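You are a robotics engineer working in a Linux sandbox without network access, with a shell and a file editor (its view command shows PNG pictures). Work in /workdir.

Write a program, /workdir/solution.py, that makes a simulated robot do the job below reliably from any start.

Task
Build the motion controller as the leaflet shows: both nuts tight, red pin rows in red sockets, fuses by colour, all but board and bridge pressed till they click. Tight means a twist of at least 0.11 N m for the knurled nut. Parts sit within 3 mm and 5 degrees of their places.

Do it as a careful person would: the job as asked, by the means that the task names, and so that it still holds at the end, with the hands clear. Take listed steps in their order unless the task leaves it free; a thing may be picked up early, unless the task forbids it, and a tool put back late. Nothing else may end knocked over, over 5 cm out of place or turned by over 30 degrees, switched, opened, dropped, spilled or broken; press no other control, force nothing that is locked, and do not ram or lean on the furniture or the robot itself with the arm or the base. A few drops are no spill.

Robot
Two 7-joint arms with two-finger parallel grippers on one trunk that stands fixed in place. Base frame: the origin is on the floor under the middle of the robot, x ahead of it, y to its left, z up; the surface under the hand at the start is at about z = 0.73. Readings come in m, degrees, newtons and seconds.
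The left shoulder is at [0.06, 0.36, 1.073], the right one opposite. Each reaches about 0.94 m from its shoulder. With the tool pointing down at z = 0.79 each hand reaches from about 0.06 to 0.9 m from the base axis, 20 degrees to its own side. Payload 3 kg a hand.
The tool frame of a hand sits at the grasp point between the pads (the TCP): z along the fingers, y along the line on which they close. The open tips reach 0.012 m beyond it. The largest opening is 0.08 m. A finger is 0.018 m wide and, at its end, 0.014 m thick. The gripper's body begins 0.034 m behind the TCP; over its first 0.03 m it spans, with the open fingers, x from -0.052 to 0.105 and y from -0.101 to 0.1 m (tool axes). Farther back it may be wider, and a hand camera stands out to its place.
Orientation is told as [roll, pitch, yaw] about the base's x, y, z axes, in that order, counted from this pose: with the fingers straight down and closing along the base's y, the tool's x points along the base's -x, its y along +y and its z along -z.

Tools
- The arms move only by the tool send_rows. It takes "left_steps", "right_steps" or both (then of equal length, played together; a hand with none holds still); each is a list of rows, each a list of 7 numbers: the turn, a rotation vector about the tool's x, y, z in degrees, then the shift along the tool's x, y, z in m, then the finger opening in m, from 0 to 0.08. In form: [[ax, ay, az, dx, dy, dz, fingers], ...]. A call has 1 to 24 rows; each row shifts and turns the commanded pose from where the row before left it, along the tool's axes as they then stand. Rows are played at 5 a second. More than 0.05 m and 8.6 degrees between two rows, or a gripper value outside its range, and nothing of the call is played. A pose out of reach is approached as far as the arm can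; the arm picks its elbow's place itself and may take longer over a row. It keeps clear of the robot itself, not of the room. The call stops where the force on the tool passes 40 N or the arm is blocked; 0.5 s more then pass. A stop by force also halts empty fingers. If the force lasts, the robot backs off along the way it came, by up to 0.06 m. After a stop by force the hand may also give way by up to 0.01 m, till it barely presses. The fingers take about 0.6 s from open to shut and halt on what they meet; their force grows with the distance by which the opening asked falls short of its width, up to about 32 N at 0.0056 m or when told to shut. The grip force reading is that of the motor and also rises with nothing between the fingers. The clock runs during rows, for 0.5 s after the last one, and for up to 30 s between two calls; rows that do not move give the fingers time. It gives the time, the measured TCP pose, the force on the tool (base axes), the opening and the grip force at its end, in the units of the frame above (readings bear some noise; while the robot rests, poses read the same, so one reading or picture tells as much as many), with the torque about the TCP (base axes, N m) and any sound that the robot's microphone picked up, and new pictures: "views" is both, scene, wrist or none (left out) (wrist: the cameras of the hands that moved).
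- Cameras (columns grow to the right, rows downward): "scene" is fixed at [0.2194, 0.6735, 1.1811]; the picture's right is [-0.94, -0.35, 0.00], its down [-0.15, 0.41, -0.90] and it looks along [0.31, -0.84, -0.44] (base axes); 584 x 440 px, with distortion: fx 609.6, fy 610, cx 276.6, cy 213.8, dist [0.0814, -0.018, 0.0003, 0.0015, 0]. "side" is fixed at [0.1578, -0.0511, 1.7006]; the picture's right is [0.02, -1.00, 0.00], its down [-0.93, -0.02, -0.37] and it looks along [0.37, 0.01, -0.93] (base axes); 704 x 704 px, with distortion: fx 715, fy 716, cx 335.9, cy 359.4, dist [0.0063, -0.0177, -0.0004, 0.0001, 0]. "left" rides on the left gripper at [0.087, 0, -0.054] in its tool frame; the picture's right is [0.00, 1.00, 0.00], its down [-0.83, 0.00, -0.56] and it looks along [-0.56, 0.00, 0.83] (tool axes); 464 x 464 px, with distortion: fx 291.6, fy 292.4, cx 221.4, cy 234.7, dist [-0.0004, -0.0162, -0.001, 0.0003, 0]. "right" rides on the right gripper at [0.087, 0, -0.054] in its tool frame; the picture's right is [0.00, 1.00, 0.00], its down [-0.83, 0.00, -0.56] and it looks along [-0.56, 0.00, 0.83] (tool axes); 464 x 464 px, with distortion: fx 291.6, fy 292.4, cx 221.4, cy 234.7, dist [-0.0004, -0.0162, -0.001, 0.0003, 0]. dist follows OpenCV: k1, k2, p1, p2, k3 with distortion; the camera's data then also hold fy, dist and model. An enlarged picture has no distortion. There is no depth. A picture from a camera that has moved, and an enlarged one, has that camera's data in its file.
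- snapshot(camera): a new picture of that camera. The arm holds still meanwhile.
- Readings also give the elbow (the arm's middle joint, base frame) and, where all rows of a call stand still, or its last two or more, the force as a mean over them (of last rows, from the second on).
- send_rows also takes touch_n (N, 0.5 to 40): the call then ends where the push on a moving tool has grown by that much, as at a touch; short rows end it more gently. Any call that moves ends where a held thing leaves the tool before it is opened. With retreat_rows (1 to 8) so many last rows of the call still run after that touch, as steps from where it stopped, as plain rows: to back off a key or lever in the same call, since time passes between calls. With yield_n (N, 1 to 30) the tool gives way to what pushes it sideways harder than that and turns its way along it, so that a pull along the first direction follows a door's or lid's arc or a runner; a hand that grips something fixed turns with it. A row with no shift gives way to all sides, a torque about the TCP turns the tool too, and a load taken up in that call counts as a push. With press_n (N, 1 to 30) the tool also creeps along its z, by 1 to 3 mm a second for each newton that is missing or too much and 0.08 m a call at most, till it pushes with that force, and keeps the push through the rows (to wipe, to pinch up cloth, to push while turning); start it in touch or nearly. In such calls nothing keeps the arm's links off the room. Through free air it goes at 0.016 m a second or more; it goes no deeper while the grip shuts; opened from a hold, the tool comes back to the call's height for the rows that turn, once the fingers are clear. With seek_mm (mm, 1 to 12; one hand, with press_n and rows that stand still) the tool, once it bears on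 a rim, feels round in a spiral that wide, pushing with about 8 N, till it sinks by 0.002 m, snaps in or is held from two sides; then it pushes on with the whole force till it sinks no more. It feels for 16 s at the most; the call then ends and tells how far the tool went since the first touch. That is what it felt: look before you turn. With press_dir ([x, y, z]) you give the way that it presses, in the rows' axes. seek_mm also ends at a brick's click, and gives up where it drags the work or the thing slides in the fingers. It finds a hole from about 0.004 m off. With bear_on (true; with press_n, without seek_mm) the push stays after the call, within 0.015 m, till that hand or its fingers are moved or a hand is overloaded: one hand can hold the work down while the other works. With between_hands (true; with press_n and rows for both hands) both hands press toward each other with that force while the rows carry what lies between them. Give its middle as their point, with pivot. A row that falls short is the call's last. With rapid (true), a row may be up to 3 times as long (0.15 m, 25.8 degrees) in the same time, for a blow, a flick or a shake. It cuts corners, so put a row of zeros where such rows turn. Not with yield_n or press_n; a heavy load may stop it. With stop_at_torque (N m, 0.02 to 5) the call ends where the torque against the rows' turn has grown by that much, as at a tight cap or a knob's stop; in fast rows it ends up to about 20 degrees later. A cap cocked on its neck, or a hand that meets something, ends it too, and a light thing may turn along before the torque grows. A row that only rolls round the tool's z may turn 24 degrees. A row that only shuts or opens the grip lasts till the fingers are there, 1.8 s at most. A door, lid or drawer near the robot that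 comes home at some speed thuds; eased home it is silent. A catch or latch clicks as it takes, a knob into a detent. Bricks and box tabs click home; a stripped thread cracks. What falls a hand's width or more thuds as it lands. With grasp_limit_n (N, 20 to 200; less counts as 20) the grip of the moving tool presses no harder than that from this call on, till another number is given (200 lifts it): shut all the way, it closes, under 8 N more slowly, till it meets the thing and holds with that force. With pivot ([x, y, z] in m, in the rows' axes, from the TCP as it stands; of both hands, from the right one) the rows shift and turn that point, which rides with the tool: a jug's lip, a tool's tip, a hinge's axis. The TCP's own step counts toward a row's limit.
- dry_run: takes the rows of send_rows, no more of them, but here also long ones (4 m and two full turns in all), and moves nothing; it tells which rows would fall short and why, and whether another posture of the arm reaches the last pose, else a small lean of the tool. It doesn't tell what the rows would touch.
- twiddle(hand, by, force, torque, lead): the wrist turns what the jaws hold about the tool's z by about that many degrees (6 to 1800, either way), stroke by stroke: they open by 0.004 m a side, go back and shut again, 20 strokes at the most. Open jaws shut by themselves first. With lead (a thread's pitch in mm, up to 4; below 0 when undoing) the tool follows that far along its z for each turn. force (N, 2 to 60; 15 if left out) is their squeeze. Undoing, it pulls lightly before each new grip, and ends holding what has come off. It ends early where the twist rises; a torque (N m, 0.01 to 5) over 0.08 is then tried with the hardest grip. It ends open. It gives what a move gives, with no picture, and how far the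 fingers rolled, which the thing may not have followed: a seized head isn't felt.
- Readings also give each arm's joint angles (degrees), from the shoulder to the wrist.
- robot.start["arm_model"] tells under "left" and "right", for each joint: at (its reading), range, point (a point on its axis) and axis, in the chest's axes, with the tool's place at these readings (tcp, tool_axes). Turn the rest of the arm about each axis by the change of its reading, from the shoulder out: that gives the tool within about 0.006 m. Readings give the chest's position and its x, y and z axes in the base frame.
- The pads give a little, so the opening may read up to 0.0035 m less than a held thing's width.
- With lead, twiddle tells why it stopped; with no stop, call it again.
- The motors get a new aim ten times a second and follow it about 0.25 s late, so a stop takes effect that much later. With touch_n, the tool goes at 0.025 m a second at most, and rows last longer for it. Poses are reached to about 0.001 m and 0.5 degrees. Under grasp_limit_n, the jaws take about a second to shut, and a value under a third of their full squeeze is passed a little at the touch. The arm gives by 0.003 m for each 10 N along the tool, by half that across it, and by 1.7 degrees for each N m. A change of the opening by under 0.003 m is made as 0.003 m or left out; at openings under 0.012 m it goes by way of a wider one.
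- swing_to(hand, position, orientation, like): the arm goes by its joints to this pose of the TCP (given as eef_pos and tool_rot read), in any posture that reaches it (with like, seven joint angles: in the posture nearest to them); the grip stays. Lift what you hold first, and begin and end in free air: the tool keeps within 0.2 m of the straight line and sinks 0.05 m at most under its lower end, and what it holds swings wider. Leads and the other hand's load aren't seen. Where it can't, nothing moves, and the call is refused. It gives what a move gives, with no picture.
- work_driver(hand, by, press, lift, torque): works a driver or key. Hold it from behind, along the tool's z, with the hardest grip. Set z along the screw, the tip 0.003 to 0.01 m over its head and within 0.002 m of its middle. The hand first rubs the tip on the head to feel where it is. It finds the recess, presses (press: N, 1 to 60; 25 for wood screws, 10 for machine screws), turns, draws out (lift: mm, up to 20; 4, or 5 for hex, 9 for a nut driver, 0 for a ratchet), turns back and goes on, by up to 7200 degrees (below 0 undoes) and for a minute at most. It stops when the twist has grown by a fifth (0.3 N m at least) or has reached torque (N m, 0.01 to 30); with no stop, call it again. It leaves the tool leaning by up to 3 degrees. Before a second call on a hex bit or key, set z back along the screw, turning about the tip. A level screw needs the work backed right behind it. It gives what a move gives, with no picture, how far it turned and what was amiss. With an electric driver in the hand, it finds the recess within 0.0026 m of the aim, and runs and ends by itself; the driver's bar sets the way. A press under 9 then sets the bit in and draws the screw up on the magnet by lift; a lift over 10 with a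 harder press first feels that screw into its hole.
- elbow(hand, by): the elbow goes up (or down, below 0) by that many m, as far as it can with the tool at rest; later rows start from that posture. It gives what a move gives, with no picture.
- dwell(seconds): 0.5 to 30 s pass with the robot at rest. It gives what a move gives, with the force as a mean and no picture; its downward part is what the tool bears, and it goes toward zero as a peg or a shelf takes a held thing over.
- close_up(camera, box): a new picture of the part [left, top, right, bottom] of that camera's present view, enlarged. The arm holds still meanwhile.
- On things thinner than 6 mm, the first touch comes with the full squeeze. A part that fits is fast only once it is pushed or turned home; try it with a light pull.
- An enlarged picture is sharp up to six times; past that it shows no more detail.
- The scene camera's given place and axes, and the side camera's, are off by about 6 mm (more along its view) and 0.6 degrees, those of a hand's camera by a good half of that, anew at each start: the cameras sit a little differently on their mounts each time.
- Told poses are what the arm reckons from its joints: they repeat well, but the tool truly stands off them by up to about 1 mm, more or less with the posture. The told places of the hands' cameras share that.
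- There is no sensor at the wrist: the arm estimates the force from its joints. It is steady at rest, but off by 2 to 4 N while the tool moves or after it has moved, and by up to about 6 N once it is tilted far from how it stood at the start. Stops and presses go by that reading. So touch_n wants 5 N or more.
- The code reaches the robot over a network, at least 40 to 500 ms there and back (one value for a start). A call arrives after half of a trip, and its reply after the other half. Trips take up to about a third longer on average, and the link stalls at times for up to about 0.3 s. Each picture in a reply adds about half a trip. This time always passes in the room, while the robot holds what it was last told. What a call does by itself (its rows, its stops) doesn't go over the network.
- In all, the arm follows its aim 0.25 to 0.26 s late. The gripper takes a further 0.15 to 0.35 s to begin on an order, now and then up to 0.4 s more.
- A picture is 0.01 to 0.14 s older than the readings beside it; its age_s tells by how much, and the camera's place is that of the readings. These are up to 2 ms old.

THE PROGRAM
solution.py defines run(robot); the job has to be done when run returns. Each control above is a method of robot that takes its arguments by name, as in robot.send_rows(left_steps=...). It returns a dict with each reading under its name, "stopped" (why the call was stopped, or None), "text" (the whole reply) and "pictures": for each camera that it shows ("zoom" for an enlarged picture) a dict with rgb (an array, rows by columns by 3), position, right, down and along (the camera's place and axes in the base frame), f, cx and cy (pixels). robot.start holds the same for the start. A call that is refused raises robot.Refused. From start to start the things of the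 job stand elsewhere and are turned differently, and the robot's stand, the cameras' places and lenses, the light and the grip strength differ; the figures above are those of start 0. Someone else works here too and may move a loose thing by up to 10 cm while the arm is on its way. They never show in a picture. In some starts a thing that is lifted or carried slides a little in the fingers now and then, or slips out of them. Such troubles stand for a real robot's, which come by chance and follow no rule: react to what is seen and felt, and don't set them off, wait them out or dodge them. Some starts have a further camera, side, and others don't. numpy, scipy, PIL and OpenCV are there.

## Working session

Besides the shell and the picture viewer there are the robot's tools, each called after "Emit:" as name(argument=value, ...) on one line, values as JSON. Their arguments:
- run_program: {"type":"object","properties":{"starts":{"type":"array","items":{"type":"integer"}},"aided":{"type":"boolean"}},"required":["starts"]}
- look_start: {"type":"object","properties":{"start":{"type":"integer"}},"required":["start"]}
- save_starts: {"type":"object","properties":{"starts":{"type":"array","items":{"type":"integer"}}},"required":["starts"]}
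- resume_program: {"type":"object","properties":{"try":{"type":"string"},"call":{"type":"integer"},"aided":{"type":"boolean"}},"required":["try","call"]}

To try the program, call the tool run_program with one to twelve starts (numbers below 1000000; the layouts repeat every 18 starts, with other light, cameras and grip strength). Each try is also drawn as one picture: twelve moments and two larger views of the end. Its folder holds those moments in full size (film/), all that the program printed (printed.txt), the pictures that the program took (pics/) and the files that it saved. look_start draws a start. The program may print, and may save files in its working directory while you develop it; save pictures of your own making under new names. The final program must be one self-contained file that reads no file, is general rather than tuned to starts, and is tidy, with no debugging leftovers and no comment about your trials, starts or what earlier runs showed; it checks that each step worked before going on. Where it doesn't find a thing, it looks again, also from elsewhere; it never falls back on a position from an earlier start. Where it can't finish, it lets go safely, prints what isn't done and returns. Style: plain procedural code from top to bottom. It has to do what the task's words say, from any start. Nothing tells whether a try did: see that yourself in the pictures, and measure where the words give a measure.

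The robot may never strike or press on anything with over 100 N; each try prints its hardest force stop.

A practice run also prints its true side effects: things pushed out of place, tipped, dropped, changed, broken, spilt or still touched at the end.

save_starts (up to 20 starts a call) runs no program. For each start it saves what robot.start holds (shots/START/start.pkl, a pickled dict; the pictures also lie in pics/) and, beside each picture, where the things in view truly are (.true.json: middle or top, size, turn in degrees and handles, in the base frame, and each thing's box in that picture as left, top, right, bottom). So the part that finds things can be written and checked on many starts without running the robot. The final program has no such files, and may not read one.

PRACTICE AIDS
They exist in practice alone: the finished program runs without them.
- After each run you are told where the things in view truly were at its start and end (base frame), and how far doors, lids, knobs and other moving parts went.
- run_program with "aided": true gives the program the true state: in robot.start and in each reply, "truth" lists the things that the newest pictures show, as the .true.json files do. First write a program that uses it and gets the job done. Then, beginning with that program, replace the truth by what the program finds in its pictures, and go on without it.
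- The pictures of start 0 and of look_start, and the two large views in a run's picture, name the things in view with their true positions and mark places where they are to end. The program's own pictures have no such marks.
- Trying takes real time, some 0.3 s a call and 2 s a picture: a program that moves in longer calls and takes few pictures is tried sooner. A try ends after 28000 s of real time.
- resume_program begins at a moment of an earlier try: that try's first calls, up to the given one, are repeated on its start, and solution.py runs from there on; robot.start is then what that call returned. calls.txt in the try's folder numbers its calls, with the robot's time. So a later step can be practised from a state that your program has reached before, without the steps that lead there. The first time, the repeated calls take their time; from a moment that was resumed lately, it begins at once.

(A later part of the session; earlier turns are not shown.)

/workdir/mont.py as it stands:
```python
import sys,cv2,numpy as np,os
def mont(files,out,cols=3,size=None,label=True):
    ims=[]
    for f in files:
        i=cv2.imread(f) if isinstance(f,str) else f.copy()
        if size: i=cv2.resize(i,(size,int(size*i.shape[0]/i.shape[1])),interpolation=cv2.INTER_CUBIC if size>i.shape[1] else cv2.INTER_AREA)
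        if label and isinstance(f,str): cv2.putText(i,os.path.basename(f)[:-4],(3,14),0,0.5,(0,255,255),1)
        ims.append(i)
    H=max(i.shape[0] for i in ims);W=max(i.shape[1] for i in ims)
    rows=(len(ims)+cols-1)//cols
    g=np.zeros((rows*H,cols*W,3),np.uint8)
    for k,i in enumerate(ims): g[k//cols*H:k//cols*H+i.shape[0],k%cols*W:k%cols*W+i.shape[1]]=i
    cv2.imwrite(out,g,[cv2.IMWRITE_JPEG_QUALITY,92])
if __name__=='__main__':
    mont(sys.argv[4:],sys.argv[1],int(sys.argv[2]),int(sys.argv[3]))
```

```bash
cd /workdir && ls && wc -l src/*.py && cat xdev.py && cat build.py && cat lib.py
```

```text
build.py
cal0.py
cal1.py
cal2.py
dat.py
data0.pkl
e1.py
e2.py
e3.py
e4.py
ed.py
he0.npy
lg.py
lib.py
lib0.py
mock0.py
mont.py
ortho0.py
pics
room0.py
runs
s_all.py
s_drv.py
s_fin.py
s_psu.py
shape.py
shots
solution.py
src
start0
survey.pkl
sv.py
t1.py
t10.py
t11.py
t12.py
t2.py
t3.py
t4.py
t5.py
t6.py
t7.py
t8.py
t9.py
t_arm.py
truth.py
v
x1.py
x2.py
x3.py
xdev.py
xf.py
    94 src/a_head.py
   164 src/b_arm.py
   289 src/c_model.py
   129 src/d_parts.py
   230 src/e_motion.py
    87 src/f_look.py
   205 src/g_survey.py
   336 src/h_plan.py
   200 src/i_measure.py
   203 src/j_handle.py
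   190 src/k_seat.py
  2127 total
import pickle, time, os, sys
np.set_printoptions(precision=2, suppress=True, linewidth=170)
DEV = dict(calls=0, say=False, shots=[], fits=[], draw=True)
class Proxy:
    def __init__(s, robot): s._r = robot; s.Refused = robot.Refused; s.start = robot.start
    def __getattr__(s, name):
        f = getattr(s._r, name)
        def call(**k):
            r = f(**k); DEV['calls'] += 1
            if name == 'close_up':
                z = dict(r['pictures']['zoom']); DEV['rgb'] = z['rgb']; z['rgb'] = cv2.imencode('.png', z['rgb'])[1]
                DEV['shots'].append(dict(z, hand=k['camera'], call=DEV['calls']))
            else:
                if r.get('stopped'): print('  #%d %s STOPPED: %s' % (DEV['calls'], name, r['stopped'].split(';')[0]))
                extra = {a: b for a, b in r.items() if not a.startswith(('left_', 'right_', 'chest', 'time_s', 'text', 'pictures', 'stopped', 'right joints', 'left joints'))}
                if extra: print('  #%d' % DEV['calls'], extra)
                if DEV['say']:
                    print('  #%d %s' % (DEV['calls'], name), ' | '.join(l for l in r['text'].splitlines() if not l.startswith(('left_', 'right_', 'chest', 'time_s'))))
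            return r
        return call
_take = take_picture
def take_picture(hand, box):
    p = _take(hand, box); p['id'] = len(DEV['shots']) - 1; DEV['shots'][-1].update(pose=p['pose'], gains=arms[hand]['gains']); return p
_fit = fit_pose
def kind_of(model): return next((k for k, m in MODELS.items() if m is model), None)
def fit_pose(pictures, model, place, slack, others=(), axes=None, windows=(6, 4, 2.5, 1.5), expected=None):
    out = _fit(pictures, model, place, slack, others, axes, windows, expected)
    if DEV.get('log') and kind_of(model):
        DEV['fits'].append(dict(model=model if kind_of(model) == 'controller' else None, ids=[p['id'] for p in pictures], kind=kind_of(model), start=place, slack=slack, axes=axes, out=out, call=DEV['calls'],
                                others=[(kind_of(m) or -2 * m['high'][0, 1], p) for m, p in others]))
    return out
def _wrap(name, show):
    f = globals()[name]
    def g(*a, **k):
        pre = show(a, k, None, None); out = f(*a, **k); show(a, k, out, pre); return out
    globals()[name] = g
def delta(a, b):
    v = to_vector(inverse(a) @ b); return np.r_[v[:3] / MM, np.degrees(v[3:])].round(1)
_wrap('identify', lambda a, k, out, pre: a[1]['pose'] if out is None else print('  #%d %s %s %s %.2f' % (DEV['calls'], sys._getframe(2).f_code.co_name, a[2], delta(pre, out[0]), out[1])))
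def checkpoint(name):
    keep = {k: v for k, v in state.items() if k not in ('robot', 'reply')}
    pickle.dump(dict(things=things, arms=arms, state=keep, calls=DEV['calls']), open(f'cp_{name}.pkl', 'wb'))
    print('CHECKPOINT', name, 'call', DEV['calls'], 'time', state['reply']['time_s'])
def restore(robot, path):
    cv2.setNumThreads(1); d = pickle.load(open(path, 'rb')); things[:] = d['things']; arms.update(d['arms']); state.update(d['state'], robot=Proxy(robot), reply=robot.start); DEV.update(calls=d['calls'], log=True)
def finish():
    pickle.dump(dict(shots=DEV['shots'], fits=DEV['fits']), open('log.pkl', 'wb'))
import glob,sys
def source(extra=None,upto='z'):
    s=''.join(open(f).read() for f in sorted(glob.glob('/workdir/src/*.py')) if f.split('/')[-1][0]<=upto)
    if extra: s+='\n'+open(extra).read()
    return s.rstrip()+'\n'
if __name__=='__main__':
    open('/workdir/solution.py','w').write(''.join([source()]+['\n\n'+open(f).read() for f in sys.argv[1:]]))
import glob as _g
for _f in sorted(_g.glob('/workdir/src/*.py')): exec(compile(open(_f).read(),_f,'exec'))
import pickle,time,json
from mont import mont
np.set_printoptions(precision=3,suppress=True,linewidth=170)
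```

```bash
cd /workdir && cat src/a_head.py src/b_arm.py src/c_model.py
```

```text
"""Builds the motion controller from the leaflet with two arms.

The hand cameras are calibrated on the fingers and on the vent holes of the power supply. Every
part is found by colour and measured by fitting a model of its edges to enlarged pictures. Parts
that lie on their side are stood up by passing them from one hand to the other. Each move is
checked against a model of the room, and each step is checked before the next one begins.

Poses are 4 x 4 matrices in metres; the sizes of parts are written in millimetres.
"""
import itertools

import cv2
import numpy as np
from scipy import ndimage
from scipy.spatial import ConvexHull
from scipy.spatial.transform import Rotation

MM = 0.001
SIGNS = np.array(list(itertools.product((-1, 1), repeat=3)))
HANDS = ("right", "left")
OTHER = {"left": "right", "right": "left"}

# What the program knows at present: the robot, its last readings, the room and the things in it.
state = {}
arms = {"right": {}, "left": {}}
things = []


class Trouble(Exception):
    """A step did not work."""


# ---------------------------------------------------------------------------------------------
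# Poses
# ---------------------------------------------------------------------------------------------

def pose(position=(0, 0, 0), rotation=None):
    result = np.eye(4)
    result[:3, 3] = position
    if rotation is not None:
        result[:3, :3] = rotation
    return result


def shift(x=0.0, y=0.0, z=0.0):
    return pose((x, y, z))


def turn(axis, degrees):
    return pose(rotation=Rotation.from_euler(axis, degrees, degrees=True).as_matrix())


def from_vector(vector):
    """The pose of a shift (m) and a rotation vector (radians)."""
    return pose(vector[:3], Rotation.from_rotvec(vector[3:]).as_matrix())


def to_vector(matrix):
    return np.r_[matrix[:3, 3], Rotation.from_matrix(matrix[:3, :3]).as_rotvec()]


def inverse(matrix):
    return pose(-matrix[:3, :3].T @ matrix[:3, 3], matrix[:3, :3].T)


def moved(matrix, points):
    return np.asarray(points, float) @ matrix[:3, :3].T + matrix[:3, 3]


def raised(matrix, height):
    return shift(z=height) @ matrix


def apart(first, second):
    """The distance (m) and the angle (degrees) between two poses."""
    step = to_vector(inverse(first) @ second)
    return np.linalg.norm(step[:3]), np.degrees(np.linalg.norm(step[3:]))


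def is_near(first, second, distance, angle):
    return np.less(apart(first, second), (distance, angle)).all()


def unit(vector):
    return vector / (np.linalg.norm(vector, axis=-1, keepdims=True) + 1e-12)


FINGERS_DOWN = turn("y", 180)


def hand_pose(position, yaw=0.0, pitch=0.0):
    return pose(position) @ turn("z", yaw) @ turn("y", pitch) @ FINGERS_DOWN


# ---------------------------------------------------------------------------------------------
# The shape and the reach of the arms
# ---------------------------------------------------------------------------------------------

# The right arm's links (offset, length, twist) and the mapping from their angles to the joints'
# readings. The left arm is its mirror image.
LINKS = ((0, 0, 0), (0, 0, -90), (0, 0.316, 90), (0.0825, 0, 90), (-0.0825, 0.384, -90), (0, 0, 90),
         (0.088, 0, 90))
LINK_FRAMES = [turn("x", twist) @ shift(offset, 0, length) for offset, length, twist in LINKS]
TOOL_ON_WRIST = shift(z=0.207) @ turn("z", 135)
JOINT_SIGN = np.array([1, 1, 1, -1, 1, -1, 1])
JOINT_ZERO = np.array([0, 0, 0, 0, 0, 180, -45])
SHOULDER = np.array([0.06, -0.36, 1.073])
MIRROR = {"right": np.eye(4), "left": np.diag([1.0, -1, 1, 1])}
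JOINT_LOW = np.array([-150, -90, -150, -165, -152, 12, -152])
JOINT_HIGH = np.array([150, 90, 150, -34, 152, 200, 152])


def lump(low, high, radius=0.0):
    """A box with rounded edges, given in mm, as one row: middle, axes, half sizes, radius."""
    low, high = np.array(low) * MM, np.array(high) * MM
    return np.r_[(low + high) / 2, np.eye(3).ravel(), np.abs(high - low) / 2, radius * MM][None]


def placed(matrix, lumps):
    """The lumps at one pose, or at each of a stack of poses."""
    rotation = matrix[..., None, :3, :3]
    middle = (rotation @ lumps[:, :3, None])[..., 0] + matrix[..., None, :3, 3]
    axes = rotation @ lumps[:, 3:12].reshape(-1, 3, 3)
    sizes = np.broadcast_to(lumps[:, 12:], middle.shape[:-1] + (4,))
    return np.concatenate([middle, axes.reshape(middle.shape[:-1] + (9,)), sizes], -1)


def corners_of(lumps):
    return (lumps[:, None, :3] + (SIGNS * (lumps[:, None, 12:15] + lumps[:, None, 15:]))
            @ lumps[:, 3:12].reshape(-1, 3, 3).transpose(0, 2, 1)).reshape(-1, 3)


def clearance(lumps, others, limit=0.05):
    """How far a set of lumps, or each of a stack of sets, at least stays from the others."""
    flat = lumps.reshape(-1, 16)
    result = np.full(len(flat), limit)
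    axes = others[:, 3:12].reshape(-1, 3, 3)
    local = np.abs((flat[:, :3] @ axes).transpose(1, 0, 2) - np.einsum("ni,nij->nj", others[:, :3], axes))
    rough = np.linalg.norm(np.maximum(local - others[:, 12:15], 0), axis=2) - others[:, 15]
    rough -= (np.linalg.norm(flat[:, 12:15], axis=1) + flat[:, 15])[:, None]
    rows, columns = np.nonzero(rough < limit)
    for begin in range(0, len(rows), 20000):
        i, j = rows[begin:begin + 20000], columns[begin:begin + 20000]
        a, b = flat[i], others[j]
        axes_a = a[:, 3:12].reshape(-1, 3, 3)
        relative = axes_a.transpose(0, 2, 1) @ axes[j]
        between = np.einsum("ni,nij->nj", b[:, :3] - a[:, :3], axes_a)
        own, theirs = np.broadcast_to(np.eye(3), relative.shape), relative.transpose(0, 2, 1)
        near_a = np.clip(between, -a[:, 12:15], a[:, 12:15])
        towards = np.clip(np.einsum("ni,nij->nj", near_a - between, relative), -b[:, 12:15], b[:, 12:15])
        near_b = between + np.einsum("nij,nj->ni", relative, towards)
        nearest = near_b - np.clip(near_b, -a[:, 12:15], a[:, 12:15])
        crossed = np.cross(own[:, :, None], theirs[:, None]).reshape(-1, 9, 3)
        ways = np.concatenate([own, theirs, crossed, nearest[:, None]], 1)
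        length = np.linalg.norm(ways, axis=2)
        span = (np.abs(ways @ between[:, :, None]) - np.abs(ways) @ a[:, 12:15, None]
                - np.abs(ways @ relative) @ b[:, 12:15, None])[..., 0]
        gap = np.where(length > 1e-5, span / np.maximum(length, 1e-5), -1).max(1) - a[:, 15] - b[:, 15]
        np.minimum.at(result, i, np.maximum(gap, rough[i, j]))
    return result.reshape(lumps.shape[:-1]).min(-1)


ARM_LUMPS = ((0, lump((0, 0, -300), (0, 0, -60), 75)), (0, lump((0, -75, 0), (0, 75, 0), 60)),
             (2, lump((0, 0, -250), (0, 0, -70), 62)), (3, lump((0, 0, -58), (0, 0, 58), 57)),
             (4, lump((0, 0, -320), (0, 0, -220), 60)), (4, lump((-10, 50, -200), (10, 80, -140), 32)),
             (4, lump((-10, 80, -140), (10, 95, -30), 28)), (4, lump((0, 0, 0), (0, 80, 0), 54)),
             (5, lump((10, -5, 0), (88, 32, 0), 50)), (6, lump((0, 0, 10), (0, 0, 70), 46)),
             (6, placed(turn("z", 45), lump((40, -14, 76), (68, 14, 86), 18))))
PALM = np.vstack([lump((-15, -94, -50), (15, 94, -40), 6), lump((-14, -93, -98), (14, 93, -55), 10),
                  lump((-52, -17, -82), (-28, 17, -44)), lump((40, -7, -85), (85, 7, -62)),
                  placed(shift(0.089, 0, -0.062) @ turn("y", -34), lump((-13, -13, -13), (13, 13, 13)))])
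FINGER = np.vstack([lump((-9, 0, -7), (9, 15, 12)), lump((-10, 8, -20), (10, 22, -7)),
                    lump((-11, 10, -35), (11, 26, -20))])


def finger_lumps(opening):
    one = placed(shift(y=opening / 2), FINGER)
    return np.vstack([one, placed(turn("z", 180), one)])


def hand_lumps(opening):
    return np.vstack([finger_lumps(opening), PALM])


def spins(radians):
    """A stack of turns about z."""
    result = np.zeros(np.shape(radians) + (4, 4)) + np.eye(4)
    result[..., 0, 0] = result[..., 1, 1] = np.cos(radians)
    result[..., 1, 0] = np.sin(radians)
    result[..., 0, 1] = -result[..., 1, 0]
    return result


def link_poses(hand, angles):
    """The pose of each link, for link angles in degrees (one posture or a stack)."""
    frame, frames = MIRROR[hand] @ pose(SHOULDER), []
    for index, link in enumerate(LINK_FRAMES):
        frame = frame @ link @ spins(np.radians(angles[..., index]))
        frames.append(frame)
    return frames


def tool_pose(hand, angles):
    return link_poses(hand, angles)[6] @ TOOL_ON_WRIST @ MIRROR[hand]


def arm_lumps(hand, angles, on_tool):
    frames = link_poses(hand, angles)
    return np.concatenate([placed(frames[link], lumps) for link, lumps in ARM_LUMPS]
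                          + [placed(frames[6] @ TOOL_ON_WRIST @ MIRROR[hand], on_tool)], -2)


def solve_links(wrist, q7):
    """For each angle of the last joint, the four postures of the right arm that give the wrist's pose."""
    sixth = wrist @ spins(-q7) @ inverse(LINK_FRAMES[6])
    back = np.einsum("nji,nj->ni", sixth[:, :3, :3], SHOULDER - sixth[:, :3, 3])
    upper, fore = np.hypot(0.316, 0.0825), np.hypot(0.384, 0.0825)
    found = []
    with np.errstate(invalid="ignore"):
        q4 = np.arccos((upper ** 2 + fore ** 2 - (back ** 2).sum(1)) / (2 * upper * fore))
        q4 += np.arctan2(0.316, 0.0825) + np.arctan2(0.384, 0.0825) - 2 * np.pi
        across = 0.0825 - 0.0825 * np.cos(q4) - 0.316 * np.sin(q4)
        lean = np.arcsin((0.0825 * np.sin(q4) - 0.316 * np.cos(q4) - 0.384) / np.hypot(back[:, 0], back[:, 1]))
        for angle in (lean, np.pi - lean):
            q6 = angle - np.arctan2(back[:, 1], back[:, 0])
            q5 = np.arctan2(0, across) - np.arctan2(-back[:, 2], np.cos(q6) * back[:, 0] - np.sin(q6) * back[:, 1])
            third = sixth
            for q, link in ((q6, 5), (q5, 4), (q4, 3)):
                third = third @ spins(-q) @ inverse(LINK_FRAMES[link])
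            q2 = np.arccos(np.clip(third[:, 2, 2], -1, 1))
            q1, q3 = np.arctan2(third[:, 1, 2], third[:, 0, 2]), np.arctan2(third[:, 2, 1], -third[:, 2, 0])
            found += [(q1, q2, q3, q4, q5, q6, q7), (q1 + np.pi, -q2, q3 + np.pi, q4, q5, q6, q7)]
        return (np.degrees(found).transpose(0, 2, 1) - JOINT_LOW) % 360 + JOINT_LOW


def all_postures(hand, tool):
    """Postures that reach the tool's pose, a few degrees apart."""
    wrist = MIRROR[hand] @ tool @ MIRROR[hand] @ inverse(TOOL_ON_WRIST)
    q7 = np.radians(np.linspace(JOINT_LOW[6], JOINT_HIGH[6], 150))
    found = solve_links(wrist, q7)
    for _ in range(2):
        allowed = (found <= JOINT_HIGH).all(2)
        if not allowed.any():
            break
        jump = np.nan_to_num(np.abs((np.diff(found, axis=1) + 180) % 360 - 180).max(2), nan=12)
        length = np.r_[0, np.cumsum((jump * (allowed[:, 1:] | allowed[:, :-1])).max(0) + 0.01)]
        q7 = np.interp(np.arange(0, length[-1], 4.0), length, q7)
        found = solve_links(wrist, q7)
    return found[(found <= JOINT_HIGH).all(2)]


def strain(angles):
    """How awkward postures are: twisted links, a stretched arm and joints near their ends."""
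    room = np.minimum(angles - JOINT_LOW, JOINT_HIGH - angles)
    return (((angles / (110, 150, 55, np.inf, 90, np.inf, 170)) ** 2).sum(-1)
            + (np.maximum(1 - room / 20, 0) ** 2).sum(-1))


# ---------------------------------------------------------------------------------------------
# Models made of convex pieces, and what a camera sees of them
# ---------------------------------------------------------------------------------------------

COLOURS = ("wood", "purple", "red", "blue", "navy", "yellow", "green", "orange", "brass", "grey", "black", "any")
ANY = COLOURS.index("any")
WOOD = np.array([160.0, 128, 92])
MODEL_ERROR = 0.07 * MM
# Hue and its spread, least and most saturation, least brightness; in glare the colours are paler.
HUES = (("wood", 31, 9.5, 0.31, 0.53, 34), ("purple", 275, 32, 0.25, 2, 20), ("red", 353, 21, 0.4, 2, 24),
        ("blue", 217, 24, 0.42, 2, 24), ("navy", 230, 38, 0.16, 2, 20), ("yellow", 50, 12, 0.62, 2, 50),
        ("green", 125, 52, 0.28, 2, 16), ("orange", 23, 11, 0.56, 2, 45), ("brass", 45, 21, 0.52, 2, 24),
        ("brass", 53, 13, 0.22, 2, 40), ("purple", 300, 38, 0.14, 2, 170), ("blue", 225, 28, 0.17, 2, 170),
        ("green", 115, 42, 0.14, 2, 170), ("red", 358, 16, 0.25, 2, 170))


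def cuboid(colour, x, y, bottom, top, width, depth, bevel=0.0):
    half = np.array([width, depth, top - bottom]) / 2
    corners = SIGNS * half if not bevel else np.vstack([SIGNS * (half - bevel * (1 - axis)) for axis in np.eye(3)])
    return colour, corners + (x, y, (bottom + top) / 2)


def plate(colour, bottom, top, width, depth, radius):
    angles = np.radians(np.arange(0, 91, 22.5))
    arc = np.c_[np.cos(angles), np.sin(angles)] * radius + (width / 2 - radius, depth / 2 - radius)
    return colour, np.vstack([np.c_[arc * sign[:2], np.full(len(arc), top if sign[2] > 0 else bottom)]
                              for sign in SIGNS])


def turned(colour, x, y, profile, sides=20):
    """A round piece from its (height, radius) pairs."""
    angles = np.arange(sides) * 2 * np.pi / sides
    return colour, np.vstack([np.c_[x + radius * np.cos(angles), y + radius * np.sin(angles), 0 * angles + height]
                              for height, radius in profile])


def spot(colour, x, y, height, radius):
    """A round mark or the mouth of a hole in a level face."""
    return turned(colour, x, y, ((height - 0.1, radius), (height + 0.02, radius)), 24)


def make_model(pieces):
    corners, planes, edges, faces, owner = [], [], [], [], []
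    for index, (_, points) in enumerate(pieces):
        hull = ConvexHull(points)
        same = np.abs(hull.equations[:, None] - hull.equations).max(2) < 1e-6
        face = same.argmax(1)
        first = sum(map(len, corners))
        for one, (triangle, neighbours) in enumerate(zip(hull.simplices, hull.neighbors)):
            for side, two in enumerate(neighbours):
                if face[one] < face[two]:
                    edges.append(np.delete(triangle, side) + first)
                    faces.append(hull.equations[[one, two], :3])
                    owner.append(index)
        corners.append(points * MM)
        planes.append(hull.equations[np.unique(face)] * (1, 1, 1, MM))
    return dict(corners=np.vstack(corners), planes=planes, edges=np.array(edges), faces=np.array(faces),
                owner=np.array(owner), colour=np.array([COLOURS.index(colour) for colour, _ in pieces]),
                low=np.array([points.min(0) for points in corners]),
                high=np.array([points.max(0) for points in corners]))


def middle_of(model):
    return (model["low"].min(0) + model["high"].max(0)) / 2


def project(picture, points):
    local = moved(inverse(picture["pose"]), points)
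    return local[..., :2] / np.maximum(local[..., 2:], 1e-4) * picture["f"] + picture["centre"]


def rays(picture, pixels):
    """Directions in the base frame, of length 1 along the camera's axis."""
    flat = (np.asarray(pixels, float) - picture["centre"]) / picture["f"]
    return np.concatenate([flat, np.ones(flat.shape[:-1] + (1,))], -1) @ picture["pose"][:3, :3].T


def on_level(picture, pixels, height):
    ways, eye = rays(picture, pixels), picture["pose"][:3, 3]
    return eye + ways * (height - eye[2]) / np.minimum(ways[..., 2:], -1e-3)


def cast(picture, pixels, scene):
    """For each pixel: the depth, the entry of the scene [(model, pose)], its piece and the colour met."""
    ways = rays(picture, pixels)
    depth = np.full(len(ways), np.inf)
    entry, piece, colour = np.full((3, len(ways)), -1)
    for number, (model, place) in enumerate(scene):
        ends = np.where(SIGNS[None] < 0, model["low"][:, None], model["high"][:, None])
        outline = project(picture, moved(place, ends))
        low, high = outline.min(1), outline.max(1)
        covered = np.nonzero(((pixels >= low.min(0)) & (pixels <= high.max(0))).all(1))[0]
        if not len(covered):
            continue
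        eye, local = moved(inverse(place), picture["pose"][:3, 3]), ways[covered] @ place[:3, :3]
        u, v = pixels[covered].T
        for index, planes in enumerate(model["planes"]):
            near = np.nonzero((u >= low[index, 0]) & (u <= high[index, 0])
                              & (v >= low[index, 1]) & (v <= high[index, 1]))[0]
            if not len(near):
                continue
            slope = planes[:, :3] @ local[near].T + 1e-15
            reach = -(planes[:, :3] @ eye + planes[:, 3])[:, None] / slope
            enter = np.where(slope < 0, reach, -np.inf).max(0)
            hit = (enter > 0) & (enter < np.where(slope > 0, reach, np.inf).min(0)) & (enter < depth[covered[near]])
            rows = covered[near[hit]]
            depth[rows], entry[rows], piece[rows], colour[rows] = enter[hit], number, index, model["colour"][index]
    return depth, entry, piece, colour


def visible_edges(picture, model, place, others, spacing):
    """Points on those edges of the model that the picture should show, about spacing pixels apart."""
    ends = moved(place, model["corners"])[model["edges"]]
    facing = np.einsum("eki,ei->ek", model["faces"] @ place[:3, :3].T, picture["pose"][:3, 3] - ends[:, 0]) > 0
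    crease = facing.all(1) & ((model["faces"][:, 0] * model["faces"][:, 1]).sum(1) < 0.5)
    ahead = (moved(inverse(picture["pose"]), ends)[..., 2] > 0.02).all(1)
    span = np.diff(project(picture, ends), axis=1)[:, 0]
    count = np.round(np.linalg.norm(span, axis=1) / spacing + 0.25).astype(int)
    count = np.minimum(count, 400) * (((facing.sum(1) == 1) | crease) & ahead)
    edge = np.repeat(np.arange(len(ends)), count)
    share = (np.arange(len(edge)) - np.repeat(np.cumsum(count) - count, count) + 0.5) / count[edge]
    points = ends[edge, 0] + share[:, None] * (ends[edge, 1] - ends[edge, 0])
    pixels = project(picture, points)
    keep = ((pixels > 6) & (pixels < picture["size"] - 7)).all(1)
    edge, share, points, pixels = edge[keep], share[keep], points[keep], pixels[keep]
    normal = unit(span[edge])[:, ::-1] * (1, -1)
    met = cast(picture, np.vstack([pixels - normal, pixels + normal]), [(model, place)] + others)
    depth, entry, piece, colour = (values.reshape(2, -1) for values in met)
    own = (entry == 0) & (piece == model["owner"][edge])
    outer, column = own[0].astype(int), np.arange(len(edge))
    inside, outside = model["colour"][model["owner"][edge]], colour[outer, column]
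    behind = depth[outer, column] - moved(inverse(picture["pose"]), points)[:, 2]
    contour = (own.sum(0) == 1) & (behind > -0.5 * MM) & ((inside != outside) | (behind > 2 * MM))
    keep = contour | (own.all(0) & crease[edge])
    return {key: values[keep] for key, values in dict(
        points=moved(inverse(place), points), normal=normal * (2 * outer - 1)[:, None], inside=inside,
        outside=outside, edge=edge, share=share).items()}


def within(values, low, high, soft):
    return np.clip(np.minimum(values - low, high - values) / (2 * soft) + 0.5, 0, 1)


def colour_shares(rgb):
    """For each colour, how well each pixel of a white-balanced picture fits it, from 0 to 255."""
    hue, saturation, value = cv2.split(cv2.cvtColor(cv2.GaussianBlur(rgb, (0, 0), 0.7), cv2.COLOR_RGB2HSV))
    shares = {}
    for name, middle, spread, palest, deepest, darkest in HUES:
        share = (within((hue - middle + 180) % 360 - 180, -spread, spread, 1.5 + spread / 6)
                 * within(saturation, palest, deepest, 0.04) * within(value, darkest, 999, darkest / 4))
        shares[name] = np.maximum(shares.get(name, 0), share)
    dull = within(saturation, -1, 0.31, 0.04)
    shares["grey"] = dull * within(value, 52, 999, 10)
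    shares["black"] = np.maximum(within(value, -99, 30, 6), dull * within(value, -99, 95, 15))
    shares["any"] = 0.5 + 0 * hue
    return np.array([np.uint8(255 * shares[name]) for name in COLOURS])


def develop(shot, place, gains):
    """A picture ready for measuring, taken by a camera at this place."""
    rgb = shot["rgb"].astype(np.float32) * np.float32(gains)
    return dict(pose=place, f=shot["f"], centre=np.array([shot["cx"], shot["cy"]]), size=len(rgb),
                smooth=np.int16(cv2.GaussianBlur(np.sqrt(rgb + 8) * 1000, (0, 0), 0.9)), shares=colour_shares(rgb),
                open=np.ones(rgb.shape[:2], np.uint8))


def wood_gains(rgb):
    """The gains that give the table top its usual colour."""
    pixels = cv2.blur(rgb.astype(np.float32), (5, 5))[::3, ::3].reshape(-1, 3) + 1
    tint = np.log(pixels[:, ::2] / pixels[:, 1:2])
    middle = np.log(WOOD[::2] / WOOD[1])
    for spread in (0.2, 0.12, 0.08, 0.08):
        wood = (np.linalg.norm(tint - middle, axis=1) < spread) & (pixels[:, 1] > 35) & (pixels[:, 0] < 250)
        if wood.sum() < 200:
            return np.ones(3)
        middle = np.median(tint[wood], 0)
    return WOOD / (np.exp([middle[0], 0, middle[1]]) * np.percentile(pixels[wood, 1], 65))


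def evidence(picture, colour, low, high, step=1):
    """How much each cell between low and high speaks for the colour rather than for bare table."""
    field = np.zeros((high - low)[::-1], np.float32)
    first, last = np.clip([low, high], 0, picture["size"] // step)
    if (last > first).all():
        part = np.s_[first[1] * step:last[1] * step, first[0] * step:last[0] * step]
        share, wood = (picture["shares"][index][part] / np.float32(255) for index in (colour, 0))
        value = share * (1 - wood) - (1 - share) * (0.3 + 0.7 * wood) if colour else 2 * (wood - 1)
        (left, top), (right, bottom) = first - low, last - low
        field[top:bottom, left:right] = cv2.resize(value * picture["open"][part], (int(right - left), int(bottom - top)),
                                                   interpolation=cv2.INTER_AREA)
    return field


def best_matches(picture, model, candidates, radius, others=(), normal=(0, 0, 1), detail=36, rim=0.0):
    """Slides each candidate pose in its plane to where the colours fit best: (area, share, pose), best first.

    With a rim, bare table is expected that far round the outline.
    """
    eye = picture["pose"][:3, 3]
    scale = picture["f"] / max(moved(inverse(picture["pose"]) @ candidates[0], middle_of(model))[2], 0.03)
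    step = max(1, int(round(np.linalg.norm(model["high"].max(0) - model["low"].min(0)) * scale / detail)))
    reach, rim = int(radius * scale / step) + 1, int(np.ceil(rim * scale / step))
    outlines = np.array([project(picture, moved(place, model["corners"])) for place in candidates])
    outlines = np.clip(outlines, -picture["size"], 2 * picture["size"]) / step
    lows, highs = np.int64(np.floor(outlines.min(1))) - rim, np.int64(np.ceil(outlines.max(1))) + 1 + rim
    fields = {colour: evidence(picture, colour, lows.min(0) - reach, highs.max(0) + reach, step)
              for colour in {0, *model["colour"]} - {ANY}}
    offsets = np.stack(np.meshgrid(*[np.arange(-reach, reach + 1)] * 2), -1).reshape(-1, 2)
    found = []
    for place, low, high in zip(candidates, lows, highs):
        cells = np.stack(np.meshgrid(np.arange(low[0], high[0]), np.arange(low[1], high[1])), -1)
        _, entry, _, colour = cast(picture, (cells.reshape(-1, 2) + 0.5) * step - 0.5, [(model, place), *others])
        entry, colour = entry.reshape(cells.shape[:2]), colour.reshape(cells.shape[:2])
        around = cv2.dilate(np.uint8(entry == 0), np.ones((2 * rim + 1, 2 * rim + 1), np.uint8)) & (entry < 0)
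        colour = np.where((entry == 0) & (colour != ANY), colour, around - 1.0)
        (left, top), (right, bottom) = low - lows.min(0), high - lows.min(0) + 2 * reach
        total = np.zeros(len(offsets))
        for index in np.unique(colour[colour >= 0]):
            total += cv2.matchTemplate(fields[index][top:bottom, left:right], np.float32(colour == index),
                                       cv2.TM_CCORR).ravel()
        best = (total - 1e-3 * (offsets ** 2).sum(1)).argmax()
        middle = moved(place, middle_of(model))
        way = rays(picture, project(picture, middle) + offsets[best] * step)
        slid = eye + way * np.dot(middle - eye, normal) / np.dot(way, normal)
        found.append((total[best] * (step / scale) ** 2, total[best] / max((colour > 0).sum(), 1),
                      pose(slid - middle) @ place))
    return sorted(found, key=lambda match: -match[0])


def find_edges(picture, pixels, edges, window):
    """How far off each edge lies in the picture, along its normal, and how sure that is."""
    steps = np.arange(-np.ceil(window) - 3, np.ceil(window) + 3.1, 0.5)
    normal = edges["normal"]
    at = pixels[:, None] + steps[:, None] * normal[:, None]
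    values = sum(cv2.remap(picture["smooth"], np.float32(at + aside * (normal[:, ::-1] * (1, -1))[:, None]), None,
                           cv2.INTER_LINEAR, borderMode=cv2.BORDER_REPLICATE) / 150 for aside in (-1.3, 0, 1.3))
    slope = np.linalg.norm(values[:, 6:-4] - values[:, 4:-6], axis=2)
    u, v = np.clip(np.rint(at).astype(int), 0, picture["size"] - 1).transpose(2, 0, 1)
    own = picture["shares"][edges["inside"][:, None], v, u] / 255
    inner, outer = (own[:, :-12] + own[:, 2:-10]) / 2, (own[:, 12:] + own[:, 10:-2]) / 2
    same = (edges["inside"] == edges["outside"])[:, None]
    colours = (0.25 + 0.75 * inner) * (1 - 0.6 * np.where(same, 1 - outer, outer))
    before, top, after = slope[:, :-2], slope[:, 1:-1], slope[:, 2:]
    sure = ((top >= before) & (top > after)) * np.clip((top - 2) / 8, 0, None) ** 0.5 * colours
    best = np.arange(len(sure)), (sure * np.exp(-0.7 * (steps[6:-6] / window) ** 2)).argmax(1)
    bend = np.maximum(2 * top - before - after, 1e-6)
    return steps[6:-6][best[1]] + 0.25 * np.clip((after - before) / bend, -1, 1)[best], np.minimum(sure[best], 1)


def fit_pose(pictures, model, place, slack, others=(), axes=None, windows=(6, 4, 2.5, 1.5)):
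    """Refines a pose on the edges in the pictures; gives it and the share of the edges that were found.

    slack is how far the pose may stray from the given one along (mm) and about (degrees) the axes.
    """
    axes = np.eye(3) if axes is None else axes
    expected = place
    stiffness = 1 / (np.array(slack) * np.repeat((MM, np.pi / 180), 3)) ** 2
    middle, share = middle_of(model), 0.0
    for window in windows:
        found, centre = [], moved(place, middle)
        for picture in pictures:
            size = np.linalg.norm(np.ptp(project(picture, moved(place, model["corners"])), axis=0))
            edges = visible_edges(picture, model, place, list(others), np.clip(size / 70, 2, 5))
            if len(edges["points"]) < 8:
                continue
            points = moved(place, edges["points"])
            pixels = project(picture, points)
            offset, weight = find_edges(picture, pixels, edges, window)
            along = np.stack([((project(picture, points + 1e-5 * axis) - pixels) * edges["normal"]).sum(1) / 1e-5
                              for axis in axes.T], 1)
            # All the points of an edge share the error that the model has there.
            error = MODEL_ERROR * picture["f"] / np.linalg.norm(centre - picture["pose"][:3, 3])
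            variance = 4 + np.bincount(edges["edge"], weight)[edges["edge"]] * error ** 2
            found.append((np.c_[along, np.cross((points - centre) @ axes, along)], offset, weight, variance))
        if not found:
            return place, 0.0
        slopes, offsets, weights, variances = map(np.concatenate, zip(*found))
        strayed = np.r_[(centre - moved(expected, middle)) @ axes,
                        to_vector(place @ inverse(expected))[3:] @ axes]
        step = np.zeros(6)
        for tolerance in (1.0, 0.7, 0.5, 0.35, 0.3, 0.3):
            trust = weights / variances / (1 + ((offsets - slopes @ step) / (window * tolerance)) ** 2)
            step = np.linalg.solve(slopes.T @ (slopes * trust[:, None]) + np.diag(stiffness),
                                   slopes.T @ (trust * offsets) - stiffness * strayed)
        place = pose(centre) @ from_vector(np.r_[axes @ step[:3], axes @ step[3:]]) @ pose(-centre) @ place
        share = np.mean((np.abs(offsets - slopes @ step) < 1) & (weights > 0.15))
    return place, share
```

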